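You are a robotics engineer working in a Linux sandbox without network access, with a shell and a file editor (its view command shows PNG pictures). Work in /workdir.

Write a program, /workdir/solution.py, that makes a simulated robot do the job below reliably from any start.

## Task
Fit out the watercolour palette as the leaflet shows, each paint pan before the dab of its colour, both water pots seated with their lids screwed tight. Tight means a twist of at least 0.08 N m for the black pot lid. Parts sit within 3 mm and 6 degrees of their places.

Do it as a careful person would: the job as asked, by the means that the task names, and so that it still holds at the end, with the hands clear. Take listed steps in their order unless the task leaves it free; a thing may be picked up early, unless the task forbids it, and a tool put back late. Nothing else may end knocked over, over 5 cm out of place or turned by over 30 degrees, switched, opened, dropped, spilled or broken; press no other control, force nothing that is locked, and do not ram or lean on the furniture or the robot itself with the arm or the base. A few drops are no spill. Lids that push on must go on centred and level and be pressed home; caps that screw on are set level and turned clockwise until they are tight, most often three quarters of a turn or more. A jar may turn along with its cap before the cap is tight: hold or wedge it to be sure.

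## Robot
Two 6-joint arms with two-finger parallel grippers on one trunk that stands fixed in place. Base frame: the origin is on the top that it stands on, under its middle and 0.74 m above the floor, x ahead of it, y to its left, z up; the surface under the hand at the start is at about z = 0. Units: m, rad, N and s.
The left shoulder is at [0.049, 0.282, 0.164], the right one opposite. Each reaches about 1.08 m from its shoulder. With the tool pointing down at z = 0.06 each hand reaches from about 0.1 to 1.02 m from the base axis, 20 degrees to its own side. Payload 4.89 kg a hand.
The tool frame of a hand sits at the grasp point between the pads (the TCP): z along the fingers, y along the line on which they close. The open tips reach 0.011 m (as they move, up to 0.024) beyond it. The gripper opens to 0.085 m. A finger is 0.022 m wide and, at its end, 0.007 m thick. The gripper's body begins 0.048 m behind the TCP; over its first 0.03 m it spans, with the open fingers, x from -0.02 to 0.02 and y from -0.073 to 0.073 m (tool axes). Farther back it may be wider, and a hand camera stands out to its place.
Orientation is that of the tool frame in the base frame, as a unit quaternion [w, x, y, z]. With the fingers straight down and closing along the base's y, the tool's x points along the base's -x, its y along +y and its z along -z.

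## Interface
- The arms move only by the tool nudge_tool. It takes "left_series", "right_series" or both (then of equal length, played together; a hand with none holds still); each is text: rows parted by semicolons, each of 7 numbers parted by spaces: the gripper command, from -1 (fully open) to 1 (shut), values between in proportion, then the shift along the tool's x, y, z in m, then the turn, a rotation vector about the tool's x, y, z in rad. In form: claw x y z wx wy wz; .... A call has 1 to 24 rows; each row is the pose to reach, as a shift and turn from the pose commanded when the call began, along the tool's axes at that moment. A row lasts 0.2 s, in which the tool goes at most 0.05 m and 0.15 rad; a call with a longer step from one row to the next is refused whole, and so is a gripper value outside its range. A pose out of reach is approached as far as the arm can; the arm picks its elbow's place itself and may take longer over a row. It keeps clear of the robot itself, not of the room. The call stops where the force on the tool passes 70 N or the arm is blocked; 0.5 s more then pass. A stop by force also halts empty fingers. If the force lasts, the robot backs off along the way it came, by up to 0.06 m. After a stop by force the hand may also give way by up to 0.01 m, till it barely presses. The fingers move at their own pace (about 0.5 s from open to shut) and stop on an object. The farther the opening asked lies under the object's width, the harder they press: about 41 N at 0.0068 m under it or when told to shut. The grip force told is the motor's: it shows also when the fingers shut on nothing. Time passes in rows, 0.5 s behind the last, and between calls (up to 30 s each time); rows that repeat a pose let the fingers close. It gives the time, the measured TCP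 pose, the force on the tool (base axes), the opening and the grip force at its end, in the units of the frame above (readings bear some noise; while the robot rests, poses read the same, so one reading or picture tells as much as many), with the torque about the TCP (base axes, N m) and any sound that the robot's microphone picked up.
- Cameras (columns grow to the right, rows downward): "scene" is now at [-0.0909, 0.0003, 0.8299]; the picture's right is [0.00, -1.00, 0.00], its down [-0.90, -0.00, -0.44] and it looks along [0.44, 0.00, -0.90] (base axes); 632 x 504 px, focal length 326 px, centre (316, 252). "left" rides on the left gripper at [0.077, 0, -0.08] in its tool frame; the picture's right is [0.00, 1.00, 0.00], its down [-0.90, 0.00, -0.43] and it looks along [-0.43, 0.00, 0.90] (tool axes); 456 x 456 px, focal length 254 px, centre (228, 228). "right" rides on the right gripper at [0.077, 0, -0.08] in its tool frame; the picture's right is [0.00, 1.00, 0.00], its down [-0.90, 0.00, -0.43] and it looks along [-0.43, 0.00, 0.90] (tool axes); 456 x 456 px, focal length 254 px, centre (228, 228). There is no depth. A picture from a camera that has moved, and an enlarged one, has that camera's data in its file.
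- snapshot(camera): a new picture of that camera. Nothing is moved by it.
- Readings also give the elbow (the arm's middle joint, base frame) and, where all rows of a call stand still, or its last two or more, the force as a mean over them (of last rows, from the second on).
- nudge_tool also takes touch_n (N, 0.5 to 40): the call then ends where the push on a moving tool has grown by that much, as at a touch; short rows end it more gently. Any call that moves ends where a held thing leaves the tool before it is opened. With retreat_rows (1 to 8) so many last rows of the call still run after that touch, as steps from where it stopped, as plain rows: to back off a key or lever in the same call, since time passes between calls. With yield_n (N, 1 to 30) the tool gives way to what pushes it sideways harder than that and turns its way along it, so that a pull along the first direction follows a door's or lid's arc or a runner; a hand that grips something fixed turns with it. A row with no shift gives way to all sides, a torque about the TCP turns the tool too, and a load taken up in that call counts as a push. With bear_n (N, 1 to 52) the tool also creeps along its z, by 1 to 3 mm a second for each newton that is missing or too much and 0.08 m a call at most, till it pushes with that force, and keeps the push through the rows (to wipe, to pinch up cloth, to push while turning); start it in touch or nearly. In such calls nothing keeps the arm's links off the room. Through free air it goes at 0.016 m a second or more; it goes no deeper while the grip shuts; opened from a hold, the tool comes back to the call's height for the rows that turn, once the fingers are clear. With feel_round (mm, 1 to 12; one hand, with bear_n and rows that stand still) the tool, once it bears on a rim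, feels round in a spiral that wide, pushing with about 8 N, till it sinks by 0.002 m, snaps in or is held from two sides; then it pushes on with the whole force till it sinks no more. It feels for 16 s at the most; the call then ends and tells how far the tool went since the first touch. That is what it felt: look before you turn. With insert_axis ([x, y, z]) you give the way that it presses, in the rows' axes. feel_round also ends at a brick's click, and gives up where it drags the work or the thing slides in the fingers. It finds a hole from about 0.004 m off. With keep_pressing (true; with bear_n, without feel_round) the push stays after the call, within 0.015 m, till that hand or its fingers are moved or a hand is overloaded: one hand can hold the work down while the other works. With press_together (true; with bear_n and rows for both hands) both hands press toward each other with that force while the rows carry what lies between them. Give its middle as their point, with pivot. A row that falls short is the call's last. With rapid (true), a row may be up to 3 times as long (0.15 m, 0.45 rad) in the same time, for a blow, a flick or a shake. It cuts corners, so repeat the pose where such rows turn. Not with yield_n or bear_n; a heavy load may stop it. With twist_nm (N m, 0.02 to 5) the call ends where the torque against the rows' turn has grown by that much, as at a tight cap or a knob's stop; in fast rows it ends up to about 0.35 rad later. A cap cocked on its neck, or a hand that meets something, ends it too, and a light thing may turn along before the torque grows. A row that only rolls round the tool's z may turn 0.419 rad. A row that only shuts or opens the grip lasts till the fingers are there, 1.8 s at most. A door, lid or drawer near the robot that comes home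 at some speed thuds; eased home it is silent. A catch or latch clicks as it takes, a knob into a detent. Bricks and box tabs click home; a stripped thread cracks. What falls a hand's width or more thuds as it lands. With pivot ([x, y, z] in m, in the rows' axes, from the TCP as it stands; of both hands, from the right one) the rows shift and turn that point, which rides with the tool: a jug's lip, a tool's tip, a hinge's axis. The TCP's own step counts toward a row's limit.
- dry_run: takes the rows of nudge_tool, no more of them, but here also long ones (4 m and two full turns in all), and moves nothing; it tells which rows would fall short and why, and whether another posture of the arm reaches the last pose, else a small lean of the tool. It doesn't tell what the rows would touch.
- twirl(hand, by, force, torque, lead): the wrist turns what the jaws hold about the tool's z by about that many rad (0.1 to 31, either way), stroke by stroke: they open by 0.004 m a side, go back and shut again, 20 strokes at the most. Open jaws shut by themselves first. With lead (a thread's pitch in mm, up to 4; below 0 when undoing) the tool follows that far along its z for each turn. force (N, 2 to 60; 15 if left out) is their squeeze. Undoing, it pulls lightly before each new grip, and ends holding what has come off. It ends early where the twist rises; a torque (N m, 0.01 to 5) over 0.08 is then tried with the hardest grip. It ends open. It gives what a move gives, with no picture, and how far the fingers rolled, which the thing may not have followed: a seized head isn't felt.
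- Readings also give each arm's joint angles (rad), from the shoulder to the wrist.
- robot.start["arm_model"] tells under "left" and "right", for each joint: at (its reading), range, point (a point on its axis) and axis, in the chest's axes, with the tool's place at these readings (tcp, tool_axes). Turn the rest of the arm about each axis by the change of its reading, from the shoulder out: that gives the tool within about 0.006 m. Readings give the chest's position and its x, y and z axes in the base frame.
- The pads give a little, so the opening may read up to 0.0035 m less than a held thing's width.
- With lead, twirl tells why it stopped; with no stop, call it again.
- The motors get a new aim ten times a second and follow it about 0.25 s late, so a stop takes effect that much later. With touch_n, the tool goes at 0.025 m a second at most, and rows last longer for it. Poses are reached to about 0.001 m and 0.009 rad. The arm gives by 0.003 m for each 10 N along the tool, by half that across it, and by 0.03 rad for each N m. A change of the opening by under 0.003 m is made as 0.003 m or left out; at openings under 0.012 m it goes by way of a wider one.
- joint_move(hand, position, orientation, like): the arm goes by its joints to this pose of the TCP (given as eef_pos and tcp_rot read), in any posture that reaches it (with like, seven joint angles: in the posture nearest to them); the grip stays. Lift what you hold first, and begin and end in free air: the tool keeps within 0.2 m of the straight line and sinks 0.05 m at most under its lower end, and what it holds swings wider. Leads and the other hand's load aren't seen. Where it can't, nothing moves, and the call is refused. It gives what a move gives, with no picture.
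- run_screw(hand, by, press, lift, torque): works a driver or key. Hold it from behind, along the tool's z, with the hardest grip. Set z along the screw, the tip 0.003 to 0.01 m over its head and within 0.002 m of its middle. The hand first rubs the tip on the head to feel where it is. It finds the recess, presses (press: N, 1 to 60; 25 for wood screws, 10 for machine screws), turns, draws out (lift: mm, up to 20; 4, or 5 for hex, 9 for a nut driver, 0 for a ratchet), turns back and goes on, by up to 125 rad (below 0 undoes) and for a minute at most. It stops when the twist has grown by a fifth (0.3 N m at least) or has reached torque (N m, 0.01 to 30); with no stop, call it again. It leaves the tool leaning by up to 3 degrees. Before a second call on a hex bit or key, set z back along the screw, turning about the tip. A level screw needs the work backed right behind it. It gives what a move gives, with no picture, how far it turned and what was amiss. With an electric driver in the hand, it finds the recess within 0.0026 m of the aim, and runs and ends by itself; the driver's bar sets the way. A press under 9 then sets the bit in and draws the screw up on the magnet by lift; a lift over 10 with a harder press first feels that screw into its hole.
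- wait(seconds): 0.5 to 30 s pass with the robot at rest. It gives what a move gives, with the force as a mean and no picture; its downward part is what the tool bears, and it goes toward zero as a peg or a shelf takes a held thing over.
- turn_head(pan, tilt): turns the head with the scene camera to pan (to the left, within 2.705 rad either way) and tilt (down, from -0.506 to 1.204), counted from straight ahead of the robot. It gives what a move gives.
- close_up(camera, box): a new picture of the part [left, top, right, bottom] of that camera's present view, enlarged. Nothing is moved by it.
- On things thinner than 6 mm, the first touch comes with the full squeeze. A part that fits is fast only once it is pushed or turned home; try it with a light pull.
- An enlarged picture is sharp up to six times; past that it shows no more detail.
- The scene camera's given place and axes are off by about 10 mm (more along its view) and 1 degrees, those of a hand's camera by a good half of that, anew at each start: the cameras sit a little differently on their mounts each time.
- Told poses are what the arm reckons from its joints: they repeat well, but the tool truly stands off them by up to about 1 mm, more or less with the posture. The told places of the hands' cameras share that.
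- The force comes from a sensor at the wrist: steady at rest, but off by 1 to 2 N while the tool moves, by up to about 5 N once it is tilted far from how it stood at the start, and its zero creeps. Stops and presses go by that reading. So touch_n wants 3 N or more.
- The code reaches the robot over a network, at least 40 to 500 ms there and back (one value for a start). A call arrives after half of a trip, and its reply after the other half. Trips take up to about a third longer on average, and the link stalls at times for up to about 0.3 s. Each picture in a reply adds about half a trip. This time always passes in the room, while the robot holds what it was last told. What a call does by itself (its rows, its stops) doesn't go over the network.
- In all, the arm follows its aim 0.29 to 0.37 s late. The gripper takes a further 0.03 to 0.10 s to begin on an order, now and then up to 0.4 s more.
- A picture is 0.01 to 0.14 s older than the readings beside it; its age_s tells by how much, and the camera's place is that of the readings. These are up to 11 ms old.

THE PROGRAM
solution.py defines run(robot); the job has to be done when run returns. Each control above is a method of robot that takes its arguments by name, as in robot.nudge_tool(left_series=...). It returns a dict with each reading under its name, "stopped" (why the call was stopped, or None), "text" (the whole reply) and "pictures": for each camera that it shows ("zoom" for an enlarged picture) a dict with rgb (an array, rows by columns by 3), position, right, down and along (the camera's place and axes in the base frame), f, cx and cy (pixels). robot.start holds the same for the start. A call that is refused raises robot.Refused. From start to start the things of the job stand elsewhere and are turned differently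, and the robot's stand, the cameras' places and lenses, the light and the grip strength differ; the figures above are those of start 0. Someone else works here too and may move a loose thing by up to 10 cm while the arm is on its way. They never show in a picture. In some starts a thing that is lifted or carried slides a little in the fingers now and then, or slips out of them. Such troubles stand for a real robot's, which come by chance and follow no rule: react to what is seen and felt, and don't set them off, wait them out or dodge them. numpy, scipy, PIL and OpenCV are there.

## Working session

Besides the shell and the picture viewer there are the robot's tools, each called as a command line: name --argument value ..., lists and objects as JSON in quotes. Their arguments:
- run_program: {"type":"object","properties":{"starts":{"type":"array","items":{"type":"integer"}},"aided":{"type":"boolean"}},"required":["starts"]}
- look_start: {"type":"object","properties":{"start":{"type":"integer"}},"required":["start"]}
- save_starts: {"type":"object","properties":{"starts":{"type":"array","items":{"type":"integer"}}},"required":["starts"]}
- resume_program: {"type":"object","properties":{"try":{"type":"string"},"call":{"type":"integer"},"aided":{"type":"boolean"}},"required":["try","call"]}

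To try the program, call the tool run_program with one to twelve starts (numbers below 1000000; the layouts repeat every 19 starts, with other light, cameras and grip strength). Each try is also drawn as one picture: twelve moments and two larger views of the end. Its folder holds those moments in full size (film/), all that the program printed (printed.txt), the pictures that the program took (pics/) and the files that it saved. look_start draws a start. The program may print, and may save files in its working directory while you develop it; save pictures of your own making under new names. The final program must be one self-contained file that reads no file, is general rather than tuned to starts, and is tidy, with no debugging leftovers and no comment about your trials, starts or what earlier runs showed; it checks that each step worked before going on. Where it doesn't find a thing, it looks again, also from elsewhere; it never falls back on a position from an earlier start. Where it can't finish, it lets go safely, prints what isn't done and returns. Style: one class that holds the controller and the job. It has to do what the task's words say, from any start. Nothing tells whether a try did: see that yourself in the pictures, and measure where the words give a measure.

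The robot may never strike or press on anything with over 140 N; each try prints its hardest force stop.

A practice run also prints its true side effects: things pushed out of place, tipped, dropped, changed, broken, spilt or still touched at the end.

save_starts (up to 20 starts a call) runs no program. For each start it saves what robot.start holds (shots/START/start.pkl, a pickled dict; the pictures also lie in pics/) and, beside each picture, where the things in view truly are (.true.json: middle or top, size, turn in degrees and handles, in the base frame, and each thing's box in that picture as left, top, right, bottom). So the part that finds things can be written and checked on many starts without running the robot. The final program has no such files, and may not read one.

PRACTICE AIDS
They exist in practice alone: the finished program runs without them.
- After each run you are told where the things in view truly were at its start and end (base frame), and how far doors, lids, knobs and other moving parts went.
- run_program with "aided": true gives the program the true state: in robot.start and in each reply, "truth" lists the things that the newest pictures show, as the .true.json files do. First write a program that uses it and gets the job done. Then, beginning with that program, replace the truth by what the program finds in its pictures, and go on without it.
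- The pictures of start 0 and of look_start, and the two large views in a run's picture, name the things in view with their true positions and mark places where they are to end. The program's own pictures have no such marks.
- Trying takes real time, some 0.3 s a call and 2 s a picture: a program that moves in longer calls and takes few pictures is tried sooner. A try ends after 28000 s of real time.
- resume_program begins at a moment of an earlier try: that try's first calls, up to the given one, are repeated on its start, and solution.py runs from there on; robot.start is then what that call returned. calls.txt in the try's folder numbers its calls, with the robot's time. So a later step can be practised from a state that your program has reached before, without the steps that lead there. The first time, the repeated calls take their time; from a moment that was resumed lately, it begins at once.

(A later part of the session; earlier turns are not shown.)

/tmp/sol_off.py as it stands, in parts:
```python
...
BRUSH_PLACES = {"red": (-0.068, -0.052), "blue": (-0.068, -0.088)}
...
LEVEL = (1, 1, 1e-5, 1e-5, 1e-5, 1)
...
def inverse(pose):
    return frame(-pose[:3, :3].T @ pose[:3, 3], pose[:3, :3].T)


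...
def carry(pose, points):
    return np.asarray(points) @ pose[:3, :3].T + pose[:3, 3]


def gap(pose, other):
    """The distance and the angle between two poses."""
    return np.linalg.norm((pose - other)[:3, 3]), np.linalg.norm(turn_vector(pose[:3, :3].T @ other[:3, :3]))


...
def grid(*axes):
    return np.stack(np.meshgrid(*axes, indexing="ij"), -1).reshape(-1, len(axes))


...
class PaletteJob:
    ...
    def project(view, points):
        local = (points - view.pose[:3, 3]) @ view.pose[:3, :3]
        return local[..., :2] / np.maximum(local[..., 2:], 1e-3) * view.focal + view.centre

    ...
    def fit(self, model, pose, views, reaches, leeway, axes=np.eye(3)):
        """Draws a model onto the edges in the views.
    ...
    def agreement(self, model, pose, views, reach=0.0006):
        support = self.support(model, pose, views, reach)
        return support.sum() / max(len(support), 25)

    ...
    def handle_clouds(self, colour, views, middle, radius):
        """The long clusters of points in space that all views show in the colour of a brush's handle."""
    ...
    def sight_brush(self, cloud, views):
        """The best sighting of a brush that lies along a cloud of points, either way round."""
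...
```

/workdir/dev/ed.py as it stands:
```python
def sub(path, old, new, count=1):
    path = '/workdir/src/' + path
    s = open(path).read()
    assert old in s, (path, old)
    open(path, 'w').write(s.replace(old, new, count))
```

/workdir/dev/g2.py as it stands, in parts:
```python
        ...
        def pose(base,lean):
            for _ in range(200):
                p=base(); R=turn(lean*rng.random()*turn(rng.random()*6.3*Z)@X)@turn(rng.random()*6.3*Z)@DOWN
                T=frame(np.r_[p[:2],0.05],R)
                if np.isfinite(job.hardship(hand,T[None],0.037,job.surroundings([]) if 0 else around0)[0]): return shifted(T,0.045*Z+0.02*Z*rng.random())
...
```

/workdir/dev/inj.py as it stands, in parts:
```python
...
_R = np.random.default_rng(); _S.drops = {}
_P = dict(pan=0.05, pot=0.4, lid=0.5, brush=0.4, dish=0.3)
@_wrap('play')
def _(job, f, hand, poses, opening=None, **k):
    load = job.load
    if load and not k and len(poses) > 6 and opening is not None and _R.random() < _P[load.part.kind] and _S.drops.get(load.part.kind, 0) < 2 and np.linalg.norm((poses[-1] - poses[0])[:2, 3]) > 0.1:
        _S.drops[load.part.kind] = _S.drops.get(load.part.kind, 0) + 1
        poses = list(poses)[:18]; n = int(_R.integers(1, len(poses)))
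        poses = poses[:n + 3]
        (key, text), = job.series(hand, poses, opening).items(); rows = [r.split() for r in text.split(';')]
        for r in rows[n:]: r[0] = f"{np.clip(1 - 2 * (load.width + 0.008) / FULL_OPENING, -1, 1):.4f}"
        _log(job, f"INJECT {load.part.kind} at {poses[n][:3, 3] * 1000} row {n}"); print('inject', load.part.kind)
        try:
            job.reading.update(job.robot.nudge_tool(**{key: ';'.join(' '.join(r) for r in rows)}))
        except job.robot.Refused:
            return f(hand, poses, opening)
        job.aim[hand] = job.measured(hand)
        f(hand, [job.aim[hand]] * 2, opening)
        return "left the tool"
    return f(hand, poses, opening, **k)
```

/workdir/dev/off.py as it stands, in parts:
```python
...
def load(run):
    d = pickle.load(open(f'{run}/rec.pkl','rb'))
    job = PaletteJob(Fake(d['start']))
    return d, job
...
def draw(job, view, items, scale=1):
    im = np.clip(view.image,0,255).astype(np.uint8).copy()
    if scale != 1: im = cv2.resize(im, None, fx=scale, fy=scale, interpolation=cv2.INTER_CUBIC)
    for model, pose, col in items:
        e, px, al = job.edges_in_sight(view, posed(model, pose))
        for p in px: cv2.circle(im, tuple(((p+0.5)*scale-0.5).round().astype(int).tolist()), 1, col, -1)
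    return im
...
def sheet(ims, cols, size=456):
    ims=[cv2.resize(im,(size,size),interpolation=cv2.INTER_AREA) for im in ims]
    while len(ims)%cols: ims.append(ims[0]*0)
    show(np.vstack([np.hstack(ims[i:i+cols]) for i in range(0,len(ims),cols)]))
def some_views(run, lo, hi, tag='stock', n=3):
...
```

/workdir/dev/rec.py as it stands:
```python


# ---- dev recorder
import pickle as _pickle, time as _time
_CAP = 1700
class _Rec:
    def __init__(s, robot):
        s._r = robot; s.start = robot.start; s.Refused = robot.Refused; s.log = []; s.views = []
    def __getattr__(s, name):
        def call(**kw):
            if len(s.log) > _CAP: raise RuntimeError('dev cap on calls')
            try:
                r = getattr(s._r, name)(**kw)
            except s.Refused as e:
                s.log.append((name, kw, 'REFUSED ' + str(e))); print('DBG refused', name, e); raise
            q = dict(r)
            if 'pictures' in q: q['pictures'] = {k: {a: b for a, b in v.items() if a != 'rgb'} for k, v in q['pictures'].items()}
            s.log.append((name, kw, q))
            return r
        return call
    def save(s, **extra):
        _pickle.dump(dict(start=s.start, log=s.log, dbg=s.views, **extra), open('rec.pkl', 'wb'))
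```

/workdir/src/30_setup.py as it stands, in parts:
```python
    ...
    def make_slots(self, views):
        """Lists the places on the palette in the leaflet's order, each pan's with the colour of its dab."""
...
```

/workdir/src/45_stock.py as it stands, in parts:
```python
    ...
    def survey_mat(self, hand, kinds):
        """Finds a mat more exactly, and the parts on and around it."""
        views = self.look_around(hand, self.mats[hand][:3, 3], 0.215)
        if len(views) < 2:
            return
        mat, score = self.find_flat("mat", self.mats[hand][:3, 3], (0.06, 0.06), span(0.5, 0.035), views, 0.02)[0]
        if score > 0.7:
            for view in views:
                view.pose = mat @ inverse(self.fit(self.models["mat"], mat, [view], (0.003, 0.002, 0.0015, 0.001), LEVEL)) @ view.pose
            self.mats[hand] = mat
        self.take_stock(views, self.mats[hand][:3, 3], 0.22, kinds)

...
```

```bash
cd /workdir; export OMP_NUM_THREADS=1 OPENBLAS_NUM_THREADS=1; cat > dev/n6.py <<'E'
exec(open('/workdir/dev/off.py').read())
ims=[]
for run in ('027_start137',):
    job, vs = some_views('/tmp/br/'+run,0,1e9); job.cradles=[]; job.make_slots([])
    ref=[p for k,p in vs[0].items if k=='brush']
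    print([r[:3,3]*1000 for r in ref], [job.agreement(job.models['brush'],r,vs,0.0008) for r in ref])
    S=[]
    for c in BRUSH_PLACES:
        for cloud in job.handle_clouds(c,vs,job.mats['right'][:3,3],0.22):
            s=job.sight_brush(cloud,vs); S.append(s); print(c,len(cloud),cloud.mean(0)*1000,np.ptp(cloud,axis=0)*1000,s.pose[:3,3]*1000,s.agreement)
    for v in vs:
        im=draw(job,v,[(job.models['brush'][::2], s.pose, (0,255,0)) for s in S]); px=job.project(v,np.mean([r[:3,3] for r in ref],0)).astype(int)
        ims.append(im[max(px[1]-220,0):px[1]+220,max(px[0]-220,0):px[0]+220])
sheet(ims,3,600)
E
python dev/n6.py
```

```text
[array([ 287.1171, -344.8574,   13.1769]), array([ 235.0264, -329.9218,   10.409 ])] [np.float32(0.7893663), np.float32(0.7273718)]
red 981 [ 237.5844 -320.4309   25.1865] [ 18.0645 102.3656  48.    ] [ 237.7142 -332.8089   25.0443] 0.7531201
blue 834 [ 287.6683 -335.0548   25.4676] [ 12.043  102.3656  42.    ] [ 287.6741 -346.5954   24.7268] 0.72382426
```

View /tmp/v.png

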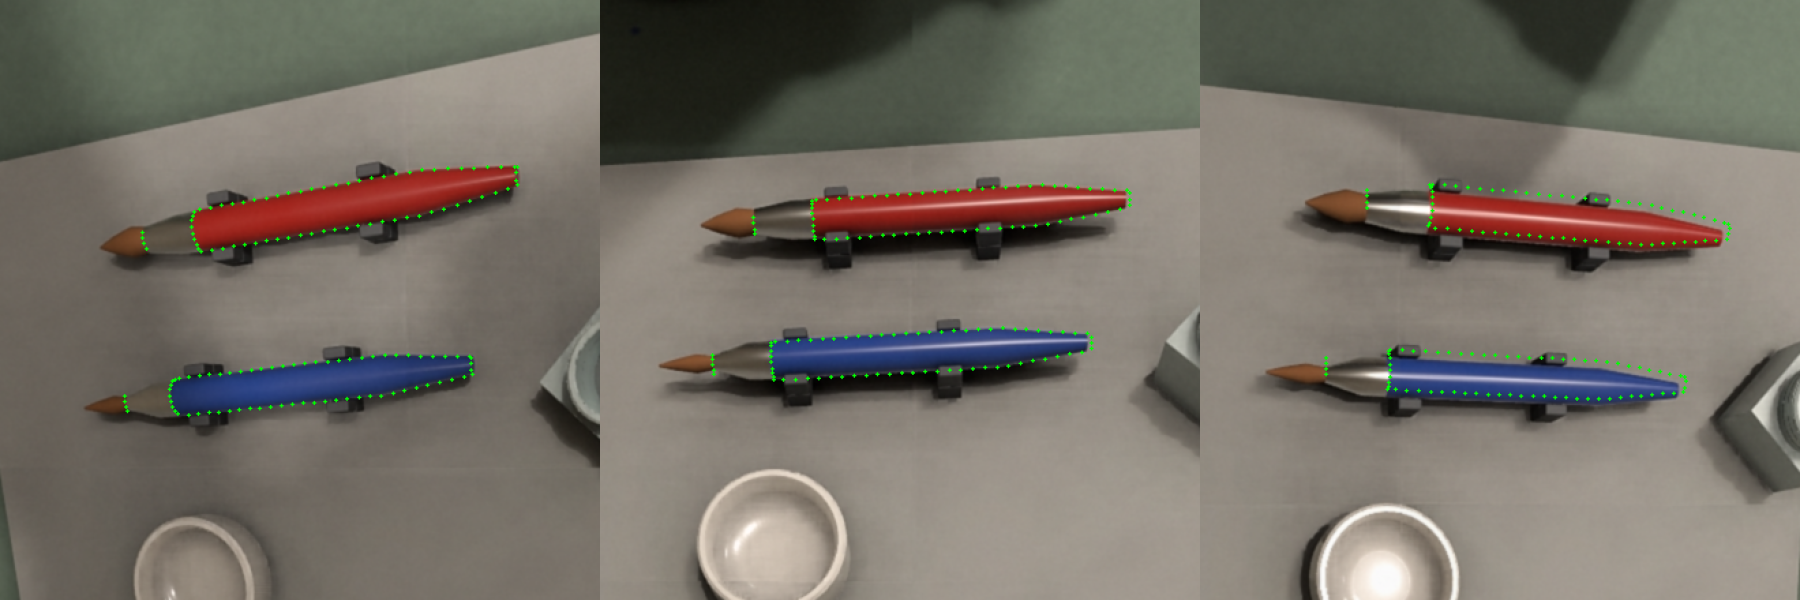

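```bash
cd /workdir; export OMP_NUM_THREADS=1 OPENBLAS_NUM_THREADS=1; grep -n "STOCK" runs/027_start137/log.txt | cut -c1-420; cat > dev/n7.py <<'E'
exec(open('/workdir/dev/off.py').read())
D=[]
for run in sorted(glob.glob('/tmp/br/*')):
    d=pickle.load(open(run+'/rec.pkl','rb')); mat=d['mats']['right']; row=[]
    for v in d['dbg'][:3]:
        base=v['told']@d['correction']['right']; c=v['pose']@inverse(base)
        row.append(np.abs(carry(c,carry(mat,grid([-.12,.12],[-.1,.1],[0])))-carry(mat,grid([-.12,.12],[-.1,.1],[0]))).max()*1000)
    D.append(row)
    if max(row)>1.6: print(run,np.round(row,1))
print(np.percentile(D,[50,90,99]))
E
python dev/n7.py
```

```text
4:   67 #65 STOCK [ 0.38 -0.34  0.01] r0.22 views 3 cpu 102 gone [] new 7 ['brush@[ 287 -345   13] tilt 0 ag 0.79 ev 0.26', 'dish@[ 502 -420   19] tilt 2 ag 0.75 ev 0.24', 'dish@[ 353 -380   19] tilt 0 ag 0.76 ev 0.24', 'brush@[ 235 -330   10] tilt 0 ag 0.72 ev 0.21', 'pot@[ 485 -315   28] tilt 1 ag 0.70 ev 0.20', 'lid@[ 407 -279   17] tilt 4 ag 0.77 ev 0.19'] missing {'pan': 12, 'pot': np.int64(2), 'lid': np.int64(1
5:  112 #89 STOCK [0.35 0.29 0.01] r0.22 views 3 cpu 2 gone [] new 12 ['pan@[193 376  13] tilt 21 ag 0.84 ev 0.31'] missing {'pot': np.int64(2), 'lid': np.int64(1), 'dish': np.int64(2), 'brush': np.int64(2)}
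126:  610 #460 STOCK [ 0.48 -0.31  0.01] r0.06 views 3 cpu 11 gone ['pot@[ 485 -315   28] tilt 1'] new 1 ['pot@[ 487 -314   28] tilt 1 ag 0.91 ev 0.37'] missing {'pot': np.int64(1), 'lid': np.int64(1), 'dish': np.int64(2), 'brush': np.int64(2)}
128:  636 #483 STOCK [0.35 0.29 0.01] r0.20 views 3 cpu 76 gone [] new 0 [] missing {'pot': np.int64(1), 'lid': np.int64(1), 'dish': np.int64(2), 'brush': np.int64(2)}
129:  680 #505 STOCK [0.35 0.29 0.01] r0.22 views 3 cpu 91 gone [] new 0 [] missing {'pot': np.int64(1), 'lid': np.int64(1), 'dish': np.int64(2), 'brush': np.int64(2)}
130:  724 #528 STOCK [ 0.35 -0.34  0.01] r0.22 views 3 cpu 5 gone ['brush@[ 287 -345   13] tilt 0', 'dish@[ 502 -420   19] tilt 2', 'dish@[ 353 -380   19] tilt 0', 'brush@[ 235 -330   10] tilt 0', 'lid@[ 407 -279   17] tilt 4'] new 6 [] missing {}
199: 1094 #797 STOCK [ 0.32 -0.02  0.01] r0.18 views 3 cpu 1 gone [] new 0 [] missing {}
/tmp/br/027_start137 [1.8 2.6 0.5]
[0.2466 0.4997 1.3465]
```

```bash
cd /workdir; export OMP_NUM_THREADS=1 OPENBLAS_NUM_THREADS=1; python - <<'E'
exec(open('/workdir/dev/ed.py').read())
sub('45_stock.py','''                view.pose = mat @ inverse(self.fit(self.models["mat"], mat, [view], (0.003, 0.002, 0.0015, 0.001), LEVEL)) @ view.pose
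''','''                seen = self.fit(self.models["mat"], mat, [view], (0.003, 0.002, 0.0015, 0.001), LEVEL)
                if np.all(np.less(gap(seen, mat), (0.001, 0.005))):
                    view.pose = mat @ inverse(seen) @ view.pose
''')
E
sed -i 's/_CAP = 1700/_CAP = 2200/' dev/rec.py
sed -i 's/_P = dict(pan=0.05, pot=0.4, lid=0.5, brush=0.4, dish=0.3)/_P = dict(pan=0.12, pot=0.3, lid=0.4, brush=0.5, dish=0.25)/; s/n = int(_R.integers(1, len(poses)))/n = int(_R.integers(len(poses) \/\/ 2 if load.part.kind == "pan" else 1, len(poses)))/' dev/inj.py; grep -n "_P =\|integers" dev/inj.py; dev/build.sh dev dev/inj.py
```

```text
4:_P = dict(pan=0.12, pot=0.3, lid=0.4, brush=0.5, dish=0.25)
10:        poses = list(poses)[:18]; n = int(_R.integers(len(poses) // 2 if load.part.kind == "pan" else 1, len(poses)))
1973 solution.py
```

run_program --starts '[170,171,172,173,174,175,176,177]' --aided true

```text
start 170: the program ran to its end; ended at 3063 s after 2201 calls; force stops 0; side effects: pl lid1 is still touched; picture: runs/032_start170/film.png
truly, at the start (base frame, m): studio palette middle [0.25, 0.066, 0.018], turned -170.0 degrees; yellow paint pan middle [0.373, 0.451, 0.017], turned -1.0 degrees; orange paint pan middle [0.212, 0.26, 0.013], turned -62.0 degrees; red paint pan middle [0.479, 0.53, 0.017], turned -121.0 degrees; pink paint pan middle [0.368, 0.371, 0.017], turned -66.0 degrees; purple paint pan middle [0.255, 0.403, 0.017], turned -11.0 degrees; teal paint pan middle [0.358, 0.512, 0.017], turned -47.0 degrees; green paint pan middle [0.476, 0.369, 0.017], turned 136.0 degrees; beige paint pan middle [0.491, 0.427, 0.017], turned 40.0 degrees; grey paint pan middle [0.308, 0.478, 0.017], turned -86.0 degrees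; black paint pan middle [0.485, 0.307, 0.017], turned -72.0 degrees; square water pot middle [0.426, -0.257, 0.028], turned 52.0 degrees; white mixing dish middle [0.471, -0.322, 0.018], turned 67.0 degrees; square water pot middle [0.284, -0.178, 0.028], turned -9.0 degrees; white mixing dish middle [0.332, -0.337, 0.018], turned 19.0 degrees; red watercolour brush middle [0.206, -0.296, 0.023], turned -70.0 degrees
truly, at the end (base frame, m): studio palette middle [0.25, 0.066, 0.018], turned -170.0 degrees; yellow paint pan middle [0.389, 0.017, 0.023], turned 10.0 degrees; orange paint pan middle [0.356, 0.011, 0.023], turned 10.0 degrees; red paint pan middle [0.323, 0.005, 0.023], turned -170.0 degrees; pink paint pan middle [0.291, 0.0, 0.023], turned 10.0 degrees; purple paint pan middle [0.259, -0.006, 0.023], turned 10.0 degrees; blue paint pan middle [0.226, -0.012, 0.023], turned 10.0 degrees; teal paint pan middle [0.378, 0.076, 0.023], turned 10.0 degrees; green paint pan middle [0.346, 0.07, 0.023], turned -170.0 degrees; beige paint pan middle [0.313, 0.065, 0.023], turned 10.0 degrees; brown paint pan middle [0.281, 0.059, 0.023], turned 10.0 degrees; grey paint pan middle [0.248, 0.053, 0.023], turned -170.0 degrees; black paint pan middle [0.215, 0.047, 0.023], turned 10.0 degrees; square water pot middle [0.141, 0.042, 0.03], turned -170.0 degrees; white mixing dish middle [0.129, 0.118, 0.024], turned 144.0 degrees; square water pot middle [0.152, -0.027, 0.03], turned 100.0 degrees
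                  ~^^^^^^^^^^^^^^^^^^^^^^^^^^^^^^^^^^^^^^^^
  File "solution.py", line 1881, in _
    f(); _log(job, f"ROUND tries {[s.tries for s in job.slots]}"); print('tries', [s.tries for s in job.slots])
    ~^^
  File "solution.py", line 1773, in fill_slots
    self.advance(slot)
    ~~~~~~~~~~~~^^^^^^
  File "solution.py", line 1753, in advance
    self.put(move)
    ~~~~~~~~^^^^^^
  File "solution.py", line 1616, in put
    seated = self.press_in(hand, goal @ load.grip, move.slot and RIM_HEIGHT.get(part.kind))
  File "solution.py", line 1850, in <lambda>
    setattr(PaletteJob, name, lambda self, *a, **k: f(self, _ft.partial(orig, self), *a, **k))
                                                    ~^^^^^^^^^^^^^^^^^^^^^^^^^^^^^^^^^^^^^^^^
  File "solution.py", line 1905, in _
    f0 = np.array(job.reading[hand + '_force']); n = len(job.robot.log); r = f(hand, tool, *a)
                                                                             ~^^^^^^^^^^^^^^^^
  File "solution.py", line 1582, in press_in
    self.descend(hand, shifted(tool, -0.003 * Z), Z)
    ~~~~~~~~~~~~^^^^^^^^^^^^^^^^^^^^^^^^^^^^^^^^^^^^
  File "solution.py", line 1461, in descend
    self.play(hand, self.straight(self.aim[hand], above, 0.02) + self.straight(above, goal, 0.005), touch_n=5)
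    ~~~~~~~~~^^^^^^^^^^^^^^^^^^^^^^^^^^^^^^^^^^^^^^^^^^^^^^^^^^^^^^^^^^^^^^^^^^^^^^^^^^^^^^^^^^^^^^^^^^^^^^^^^
  File "solution.py", line 1850, in <lambda>
    setattr(PaletteJob, name, lambda self, *a, **k: f(self, _ft.partial(orig, self), *a, **k))
                                                    ~^^^^^^^^^^^^^^^^^^^^^^^^^^^^^^^^^^^^^^^^
  File "solution.py", line 1973, in _
    return f(hand, poses, opening, **k)
  File "solution.py", line 1850, in <lambda>
    setattr(PaletteJob, name, lambda self, *a, **k: f(self, _ft.partial(orig, self), *a, **k))
                                                    ~^^^^^^^^^^^^^^^^^^^^^^^^^^^^^^^^^^^^^^^^
  File "solution.py", line 1909, in _
    p0 = job.measured(hand); t0 = job.reading['t']; r = f(hand, poses, opening, **k)
                                                        ~^^^^^^^^^^^^^^^^^^^^^^^^^^^
  File "solution.py", line 501, in play
    reply = self.robot.nudge_tool(**self.series(hand, now, self.opening[hand]), **options)
  File "solution.py", line 1821, in call
    if len(s.log) > _CAP: raise RuntimeError('dev cap on calls')
                          ^^^^^^^^^^^^^^^^^^^^^^^^^^^^^^^^^^^^^^
RuntimeError: dev cap on calls

cpu 393

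start 171: the program ran to its end; ended at 1167 s after 1018 calls; force stops 0; side effects: none; picture: runs/032_start171/film.png
truly, at the start (base frame, m): studio palette middle [0.296, -0.021, 0.018], turned -174.0 degrees; yellow paint pan middle [0.353, 0.374, 0.017], turned -118.0 degrees; orange paint pan middle [0.455, 0.185, 0.017], turned 30.0 degrees; red paint pan middle [0.281, 0.209, 0.017], turned 8.0 degrees; pink paint pan middle [0.425, 0.276, 0.017], turned 28.0 degrees; purple paint pan middle [0.246, 0.387, 0.017], turned -178.0 degrees; blue paint pan middle [0.33, 0.221, 0.017], turned 43.0 degrees; teal paint pan middle [0.391, 0.204, 0.017], turned -132.0 degrees; green paint pan middle [0.193, 0.221, 0.017], turned -22.0 degrees; beige paint pan middle [0.512, 0.405, 0.011], turned 23.0 degrees; brown paint pan middle [0.357, 0.424, 0.017], turned -111.0 degrees; grey paint pan middle [0.199, 0.317, 0.017], turned -105.0 degrees; square water pot middle [0.474, -0.238, 0.028], turned -103.0 degrees; white mixing dish middle [0.49, -0.45, 0.018], turned -117.0 degrees; square water pot middle [0.473, -0.311, 0.028], turned 56.0 degrees; white mixing dish middle [0.365, -0.453, 0.018], turned -170.0 degrees
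truly, at the end (base frame, m): studio palette middle [0.296, -0.021, 0.018], turned -174.0 degrees; yellow paint pan middle [0.431, -0.081, 0.023], turned -175.0 degrees; orange paint pan middle [0.398, -0.084, 0.023], turned 5.0 degrees; red paint pan middle [0.365, -0.087, 0.023], turned 5.0 degrees; pink paint pan middle [0.332, -0.09, 0.023], turned 6.0 degrees; purple paint pan middle [0.3, -0.094, 0.023], turned 5.0 degrees; blue paint pan middle [0.266, -0.097, 0.023], turned 6.0 degrees; teal paint pan middle [0.425, -0.021, 0.023], turned -174.0 degrees; green paint pan middle [0.392, -0.024, 0.023], turned 6.0 degrees; beige paint pan middle [0.359, -0.027, 0.023], turned -174.0 degrees; brown paint pan middle [0.327, -0.031, 0.023], turned -174.0 degrees; grey paint pan middle [0.293, -0.033, 0.023], turned 6.0 degrees; black paint pan middle [0.261, -0.037, 0.023], turned 6.0 degrees; square water pot middle [0.192, -0.106, 0.03], turned -85.0 degrees; white mixing dish middle [0.18, 0.04, 0.024], turned -23.0 degrees; square water pot middle [0.185, -0.036, 0.03], turned -176.0 degrees
inject pan
inject pan
inject lid
inject lid
inject brush
tries [4, 2, 2, 2, 3, 3, 2, 2, 3, 2, 3, 5, 2, 2, 2, 11, 3, 2, 2, 2]
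The palette is fitted out.
cpu 75

start 172: the program ran to its end; ended at 1179 s after 928 calls; force stops 0; side effects: none; picture: runs/032_start172/film.png
truly, at the start (base frame, m): studio palette middle [0.318, -0.015, 0.018], turned -90.0 degrees; yellow paint pan middle [0.49, 0.411, 0.017], turned -97.0 degrees; orange paint pan middle [0.406, 0.144, 0.011], turned 149.0 degrees; pink paint pan middle [0.449, 0.358, 0.017], turned 175.0 degrees; purple paint pan middle [0.355, 0.357, 0.017], turned -120.0 degrees; blue paint pan middle [0.435, 0.229, 0.017], turned -177.0 degrees; teal paint pan middle [0.209, 0.167, 0.017], turned 57.0 degrees; green paint pan middle [0.395, 0.273, 0.017], turned -101.0 degrees; beige paint pan middle [0.31, 0.422, 0.017], turned -161.0 degrees; brown paint pan middle [0.427, 0.435, 0.012], turned 91.0 degrees; grey paint pan middle [0.276, 0.166, 0.017], turned -100.0 degrees; black paint pan middle [0.269, 0.229, 0.017], turned 166.0 degrees; square water pot middle [0.417, -0.235, 0.028], turned -73.0 degrees; white mixing dish middle [0.498, -0.398, 0.015], turned -71.0 degrees; square water pot middle [0.455, -0.314, 0.028], turned -18.0 degrees; white mixing dish middle [0.358, -0.463, 0.017], turned -133.0 degrees
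truly, at the end (base frame, m): studio palette middle [0.318, -0.015, 0.018], turned -90.0 degrees; yellow paint pan middle [0.39, 0.113, 0.023], turned 90.0 degrees; orange paint pan middle [0.39, 0.08, 0.023], turned 90.0 degrees; red paint pan middle [0.39, 0.048, 0.023], turned 90.0 degrees; pink paint pan middle [0.39, 0.014, 0.023], turned 90.0 degrees; purple paint pan middle [0.39, -0.019, 0.023], turned 90.0 degrees; blue paint pan middle [0.391, -0.052, 0.023], turned 90.0 degrees; teal paint pan middle [0.33, 0.113, 0.023], turned 91.0 degrees; green paint pan middle [0.33, 0.08, 0.023], turned 90.0 degrees; beige paint pan middle [0.33, 0.047, 0.023], turned 90.0 degrees; brown paint pan middle [0.33, 0.014, 0.023], turned -90.0 degrees; grey paint pan middle [0.33, -0.019, 0.023], turned -90.0 degrees; black paint pan middle [0.331, -0.052, 0.023], turned 90.0 degrees; square water pot middle [0.392, -0.127, 0.03], turned -91.0 degrees; white mixing dish middle [0.247, -0.124, 0.024], turned -6.0 degrees; square water pot middle [0.322, -0.127, 0.03], turned -1.0 degrees
inject pan
inject pan
inject lid
inject brush
inject brush
tries [4, 2, 3, 2, 3, 3, 2, 2, 2, 2, 2, 2, 2, 2, 2, 3, 2, 7, 2, 2]
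The palette is fitted out.
cpu 149

start 173: the program ran to its end; ended at 1420 s after 860 calls; force stops 0; side effects: none; picture: runs/032_start173/film.png
truly, at the start (base frame, m): studio palette middle [0.366, -0.023, 0.018], turned -94.0 degrees; yellow paint pan middle [0.459, 0.407, 0.017], turned 44.0 degrees; orange paint pan middle [0.439, 0.212, 0.017], turned -79.0 degrees; red paint pan middle [0.373, 0.434, 0.013], turned 120.0 degrees; pink paint pan middle [0.491, 0.23, 0.017], turned -141.0 degrees; purple paint pan middle [0.355, 0.344, 0.017], turned 163.0 degrees; blue paint pan middle [0.286, 0.274, 0.017], turned -116.0 degrees; teal paint pan middle [0.512, 0.383, 0.014], turned -49.0 degrees; green paint pan middle [0.303, 0.373, 0.017], turned -22.0 degrees; beige paint pan middle [0.492, 0.312, 0.017], turned -34.0 degrees; brown paint pan middle [0.206, 0.321, 0.017], turned 149.0 degrees; grey paint pan middle [0.254, 0.142, 0.011], turned -35.0 degrees; black paint pan middle [0.226, 0.266, 0.017], turned 23.0 degrees; square water pot middle [0.407, -0.223, 0.028], turned 92.0 degrees; white mixing dish middle [0.452, -0.465, 0.017], turned -20.0 degrees; square water pot middle [0.414, -0.387, 0.028], turned -65.0 degrees
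truly, at the end (base frame, m): studio palette middle [0.366, -0.025, 0.018], turned -94.0 degrees; yellow paint pan middle [0.446, 0.098, 0.023], turned -94.0 degrees; orange paint pan middle [0.444, 0.065, 0.023], turned -94.0 degrees; red paint pan middle [0.442, 0.032, 0.023], turned -94.0 degrees; pink paint pan middle [0.439, 0.0, 0.023], turned 86.0 degrees; purple paint pan middle [0.437, -0.033, 0.023], turned 86.0 degrees; blue paint pan middle [0.435, -0.066, 0.023], turned 86.0 degrees; teal paint pan middle [0.386, 0.102, 0.023], turned -94.0 degrees; green paint pan middle [0.384, 0.07, 0.023], turned -94.0 degrees; beige paint pan middle [0.382, 0.036, 0.023], turned -94.0 degrees; brown paint pan middle [0.379, 0.003, 0.023], turned 87.0 degrees; grey paint pan middle [0.377, -0.03, 0.023], turned -94.0 degrees; black paint pan middle [0.375, -0.062, 0.023], turned -94.0 degrees; square water pot middle [0.432, -0.141, 0.03], turned 85.0 degrees; white mixing dish middle [0.287, -0.13, 0.024], turned 69.0 degrees; square water pot middle [0.362, -0.137, 0.03], turned -95.0 degrees
inject pan
inject pan
inject dish
tries [3, 2, 3, 2, 2, 2, 4, 7, 2, 3, 2, 2, 2, 2, 2, 2, 2, 2, 2, 3]
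The palette is fitted out.
cpu 68

start 174: the program ran to its end; ended at 3951 s after 2201 calls; force stops 0; side effects: none; picture: runs/032_start174/film.png
truly, at the start (base frame, m): studio palette middle [0.358, 0.022, 0.018], turned -179.0 degrees; yellow paint pan middle [0.449, 0.433, 0.014], turned -19.0 degrees; orange paint pan middle [0.327, 0.222, 0.017], turned 39.0 degrees; red paint pan middle [0.192, 0.223, 0.012], turned 5.0 degrees; pink paint pan middle [0.321, 0.366, 0.017], turned 146.0 degrees; purple paint pan middle [0.407, 0.363, 0.017], turned 93.0 degrees; blue paint pan middle [0.344, 0.438, 0.011], turned -84.0 degrees; teal paint pan middle [0.517, 0.306, 0.011], turned -9.0 degrees; beige paint pan middle [0.331, 0.281, 0.017], turned 48.0 degrees; brown paint pan middle [0.357, 0.168, 0.017], turned -128.0 degrees; grey paint pan middle [0.472, 0.367, 0.017], turned -90.0 degrees; black paint pan middle [0.251, 0.269, 0.017], turned 83.0 degrees; square water pot middle [0.428, -0.236, 0.028], turned -80.0 degrees; white mixing dish middle [0.488, -0.421, 0.015], turned -100.0 degrees; square water pot middle [0.367, -0.313, 0.028], turned 75.0 degrees; white mixing dish middle [0.356, -0.459, 0.016], turned 68.0 degrees
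truly, at the end (base frame, m): studio palette middle [0.357, 0.022, 0.018], turned -180.0 degrees; yellow paint pan middle [0.486, -0.049, 0.023], turned 0.0 degrees; orange paint pan middle [0.453, -0.049, 0.023], turned 0.0 degrees; red paint pan middle [0.42, -0.05, 0.023], turned 0.0 degrees; pink paint pan middle [0.387, -0.049, 0.023], turned -180.0 degrees; purple paint pan middle [0.354, -0.05, 0.023], turned 1.0 degrees; blue paint pan middle [0.32, -0.05, 0.023], turned -180.0 degrees; teal paint pan middle [0.485, 0.011, 0.023], turned 0.0 degrees; green paint pan middle [0.452, 0.011, 0.023], turned -179.0 degrees; beige paint pan middle [0.419, 0.01, 0.023], turned 0.0 degrees; brown paint pan middle [0.386, 0.01, 0.023], turned -180.0 degrees; grey paint pan middle [0.353, 0.01, 0.023], turned -180.0 degrees; black paint pan middle [0.32, 0.01, 0.023], turned 1.0 degrees; square water pot middle [0.246, -0.053, 0.03], turned -89.0 degrees; white mixing dish middle [0.312, 0.094, 0.024], turned -30.0 degrees; square water pot middle [0.245, 0.017, 0.03], turned -179.0 degrees
inject pan
inject lid
inject lid
inject brush
inject brush
inject dish
inject dish
tries [2, 2, 4, 2, 2, 2, 2, 4, 2, 2, 2, 2, 2, 2, 24, 24, 24, 2, 3, 3]
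Traceback (most recent call last):
  File "solution.py", line 1945, in run
    job.work()
    ~~~~~~~~^^
  File "solution.py", line 1784, in work
    self.fill_slots()
    ~~~~~~~~~~~~~~~^^
  File "solution.py", line 1850, in <lambda>
    setattr(PaletteJob, name, lambda self, *a, **k: f(self, _ft.partial(orig, self), *a, **k))
                                                    ~^^^^^^^^^^^^^^^^^^^^^^^^^^^^^^^^^^^^^^^^
  File "solution.py", line 1881, in _
    f(); _log(job, f"ROUND tries {[s.tries for s in job.slots]}"); print('tries', [s.tries for s in job.slots])
    ~^^
  File "solution.py", line 1773, in fill_slots
    self.advance(slot)
    ~~~~~~~~~~~~^^^^^^
  File "solution.py", line 1759, in advance
    self.survey_about(part)
    ~~~~~~~~~~~~~~~~~^^^^^^
  File "solution.py", line 1241, in survey_about
    self.survey(part.pose[:3, 3], 0.115 + SIZE[part.kind][0] / 2)
    ~~~~~~~~~~~^^^^^^^^^^^^^^^^^^^^^^^^^^^^^^^^^^^^^^^^^^^^^^^^^^
  File "solution.py", line 1234, in survey
    views = self.look_around(hand, middle, radius)
  File "solution.py", line 1147, in look_around
    views.append(self.hide_fingers(self.photo(hand, region, 2)))
                                   ~~~~~~~~~~^^^^^^^^^^^^^^^^^
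  File "solution.py", line 1850, in <lambda>
    setattr(PaletteJob, name, lambda self, *a, **k: f(self, _ft.partial(orig, self), *a, **k))
                                                    ~^^^^^^^^^^^^^^^^^^^^^^^^^^^^^^^^^^^^^^^^
  File "solution.py", line 1858, in _
    v = f(*a, **k); v.call = len(job.robot.log); _S.views.append(v); return v
  File "solution.py", line 320, in photo
    return self.make_view(camera, [[self.robot.close_up(camera=camera, box=box)["pictures"]["zoom"] for box in row] for row in boxes])
                                    ~~~~~~~~~~~~~~~~~~~^^^^^^^^^^^^^^^^^^^^^^^^
  File "solution.py", line 1821, in call
    if len(s.log) > _CAP: raise RuntimeError('dev cap on calls')
                          ^^^^^^^^^^^^^^^^^^^^^^^^^^^^^^^^^^^^^^
RuntimeError: dev cap on calls

cpu 885

start 175: the program ran to its end; ended at 1266 s after 925 calls; force stops 0; side effects: none; picture: runs/032_start175/film.png
truly, at the start (base frame, m): studio palette middle [0.326, -0.018, 0.018], turned -89.0 degrees; yellow paint pan middle [0.311, 0.194, 0.017], turned -81.0 degrees; orange paint pan middle [0.48, 0.382, 0.017], turned 134.0 degrees; red paint pan middle [0.214, 0.175, 0.017], turned 32.0 degrees; pink paint pan middle [0.379, 0.318, 0.017], turned -105.0 degrees; purple paint pan middle [0.298, 0.423, 0.017], turned -94.0 degrees; blue paint pan middle [0.449, 0.284, 0.017], turned 91.0 degrees; teal paint pan middle [0.315, 0.317, 0.017], turned 168.0 degrees; green paint pan middle [0.433, 0.166, 0.017], turned 81.0 degrees; beige paint pan middle [0.381, 0.268, 0.017], turned 106.0 degrees; brown paint pan middle [0.426, 0.356, 0.017], turned -18.0 degrees; grey paint pan middle [0.194, 0.377, 0.013], turned -142.0 degrees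; black paint pan middle [0.37, 0.168, 0.017], turned -70.0 degrees; square water pot middle [0.294, -0.226, 0.028], turned -132.0 degrees; white mixing dish middle [0.505, -0.42, 0.018], turned 147.0 degrees; square water pot middle [0.488, -0.314, 0.028], turned -76.0 degrees
truly, at the end (base frame, m): studio palette middle [0.325, -0.016, 0.018], turned -89.0 degrees; yellow paint pan middle [0.395, 0.114, 0.023], turned -89.0 degrees; orange paint pan middle [0.396, 0.081, 0.023], turned 91.0 degrees; red paint pan middle [0.396, 0.048, 0.023], turned -89.0 degrees; pink paint pan middle [0.397, 0.015, 0.023], turned 91.0 degrees; purple paint pan middle [0.398, -0.018, 0.023], turned 91.0 degrees; blue paint pan middle [0.398, -0.051, 0.023], turned 91.0 degrees; teal paint pan middle [0.334, 0.113, 0.023], turned 91.0 degrees; green paint pan middle [0.336, 0.079, 0.023], turned 91.0 degrees; beige paint pan middle [0.336, 0.047, 0.023], turned 91.0 degrees; brown paint pan middle [0.336, 0.014, 0.023], turned -89.0 degrees; grey paint pan middle [0.337, -0.02, 0.023], turned 91.0 degrees; black paint pan middle [0.338, -0.052, 0.023], turned -89.0 degrees; square water pot middle [0.402, -0.126, 0.03], turned -180.0 degrees; white mixing dish middle [0.255, -0.127, 0.024], turned -148.0 degrees; square water pot middle [0.332, -0.127, 0.03], turned -90.0 degrees
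inject pan
inject pan
inject lid
inject brush
tries [2, 2, 2, 2, 2, 8, 2, 4, 3, 2, 4, 4, 2, 2, 2, 3, 3, 2, 2, 2]
The palette is fitted out.
cpu 87

start 176: the program ran to its end; ended at 1425 s after 1131 calls; force stops 0; side effects: none; picture: runs/032_start176/film.png
truly, at the start (base frame, m): studio palette middle [0.29, -0.022, 0.018], turned -86.0 degrees; yellow paint pan middle [0.479, 0.174, 0.017], turned 128.0 degrees; orange paint pan middle [0.484, 0.269, 0.017], turned 168.0 degrees; red paint pan middle [0.38, 0.402, 0.017], turned 88.0 degrees; pink paint pan middle [0.463, 0.42, 0.017], turned 167.0 degrees; purple paint pan middle [0.347, 0.254, 0.017], turned 88.0 degrees; teal paint pan middle [0.289, 0.267, 0.017], turned 161.0 degrees; green paint pan middle [0.42, 0.148, 0.008], turned 89.0 degrees; beige paint pan middle [0.363, 0.342, 0.017], turned -36.0 degrees; brown paint pan middle [0.317, 0.17, 0.017], turned -132.0 degrees; grey paint pan middle [0.526, 0.403, 0.011], turned 162.0 degrees; black paint pan middle [0.428, 0.361, 0.017], turned -95.0 degrees; square water pot middle [0.451, -0.338, 0.028], turned 80.0 degrees; white mixing dish middle [0.465, -0.439, 0.017], turned -45.0 degrees; square water pot middle [0.325, -0.335, 0.028], turned -75.0 degrees; red watercolour brush middle [0.209, -0.324, 0.023], turned -98.0 degrees
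truly, at the end (base frame, m): studio palette middle [0.291, -0.022, 0.018], turned -86.0 degrees; yellow paint pan middle [0.354, 0.11, 0.023], turned 94.0 degrees; orange paint pan middle [0.356, 0.077, 0.023], turned 94.0 degrees; red paint pan middle [0.358, 0.044, 0.023], turned -86.0 degrees; pink paint pan middle [0.361, 0.011, 0.023], turned 94.0 degrees; purple paint pan middle [0.363, -0.022, 0.023], turned 94.0 degrees; blue paint pan middle [0.365, -0.054, 0.023], turned 94.0 degrees; teal paint pan middle [0.294, 0.106, 0.023], turned 94.0 degrees; green paint pan middle [0.296, 0.073, 0.023], turned 94.0 degrees; beige paint pan middle [0.298, 0.04, 0.023], turned -86.0 degrees; brown paint pan middle [0.3, 0.007, 0.023], turned 94.0 degrees; grey paint pan middle [0.303, -0.026, 0.023], turned -86.0 degrees; black paint pan middle [0.305, -0.059, 0.023], turned -86.0 degrees; square water pot middle [0.303, -0.134, 0.03], turned 93.0 degrees; white mixing dish middle [0.227, -0.137, 0.024], turned 48.0 degrees; square water pot middle [0.373, -0.129, 0.03], turned -86.0 degrees
inject pan
inject pot
inject lid
inject brush
inject brush
inject dish
tries [6, 2, 2, 2, 2, 3, 2, 2, 2, 2, 2, 6, 3, 2, 2, 3, 3, 4, 3, 2]
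The palette is fitted out.
cpu 128

start 177: the program ran to its end; ended at 1873 s after 1470 calls; force stops 0; side effects: none; picture: runs/032_start177/film.png
truly, at the start (base frame, m): studio palette middle [0.301, 0.028, 0.018], turned -91.0 degrees; yellow paint pan middle [0.456, 0.388, 0.017], turned -107.0 degrees; orange paint pan middle [0.307, 0.216, 0.017], turned -154.0 degrees; red paint pan middle [0.41, 0.464, 0.017], turned 40.0 degrees; pink paint pan middle [0.233, 0.315, 0.017], turned 171.0 degrees; purple paint pan middle [0.412, 0.274, 0.017], turned 100.0 degrees; blue paint pan middle [0.319, 0.293, 0.017], turned -47.0 degrees; teal paint pan middle [0.442, 0.338, 0.017], turned -82.0 degrees; green paint pan middle [0.259, 0.416, 0.017], turned 126.0 degrees; beige paint pan middle [0.218, 0.497, 0.011], turned -44.0 degrees; brown paint pan middle [0.364, 0.47, 0.017], turned 16.0 degrees; grey paint pan middle [0.444, 0.227, 0.017], turned -32.0 degrees; black paint pan middle [0.513, 0.359, 0.013], turned 35.0 degrees; square water pot middle [0.306, -0.193, 0.028], turned 13.0 degrees; white mixing dish middle [0.422, -0.372, 0.018], turned 23.0 degrees; square water pot middle [0.455, -0.274, 0.028], turned 30.0 degrees
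truly, at the end (base frame, m): studio palette middle [0.3, 0.027, 0.018], turned -91.0 degrees; yellow paint pan middle [0.374, 0.155, 0.023], turned 89.0 degrees; orange paint pan middle [0.373, 0.121, 0.023], turned 89.0 degrees; red paint pan middle [0.373, 0.088, 0.023], turned -91.0 degrees; pink paint pan middle [0.372, 0.055, 0.023], turned 89.0 degrees; purple paint pan middle [0.372, 0.022, 0.023], turned 90.0 degrees; blue paint pan middle [0.372, -0.01, 0.023], turned -90.0 degrees; teal paint pan middle [0.314, 0.155, 0.023], turned 89.0 degrees; green paint pan middle [0.313, 0.122, 0.023], turned 89.0 degrees; beige paint pan middle [0.312, 0.089, 0.023], turned 89.0 degrees; brown paint pan middle [0.312, 0.056, 0.023], turned -90.0 degrees; grey paint pan middle [0.312, 0.023, 0.023], turned -91.0 degrees; black paint pan middle [0.311, -0.01, 0.023], turned -91.0 degrees; square water pot middle [0.373, -0.085, 0.03], turned -2.0 degrees; white mixing dish middle [0.227, -0.082, 0.024], turned 67.0 degrees; square water pot middle [0.303, -0.085, 0.03], turned -1.0 degrees
inject pan
inject pan
inject lid
inject brush
inject brush
inject dish
inject dish
tries [3, 2, 2, 2, 2, 2, 3, 3, 2, 2, 3, 2, 2, 2, 2, 26, 2, 3, 3, 3]
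tries [0, 0, 2, 0, 0, 0, 0, 2, 2, 4, 0, 0, 0, 0, 0, 24, 1, 0, 0, 0]
inject lid
tries [0, 0, 0, 0, 0, 0, 0, 0, 0, 0, 0, 0, 0, 0, 0, 3, 0, 0, 0, 0]
The palette is fitted out.
cpu 173
```

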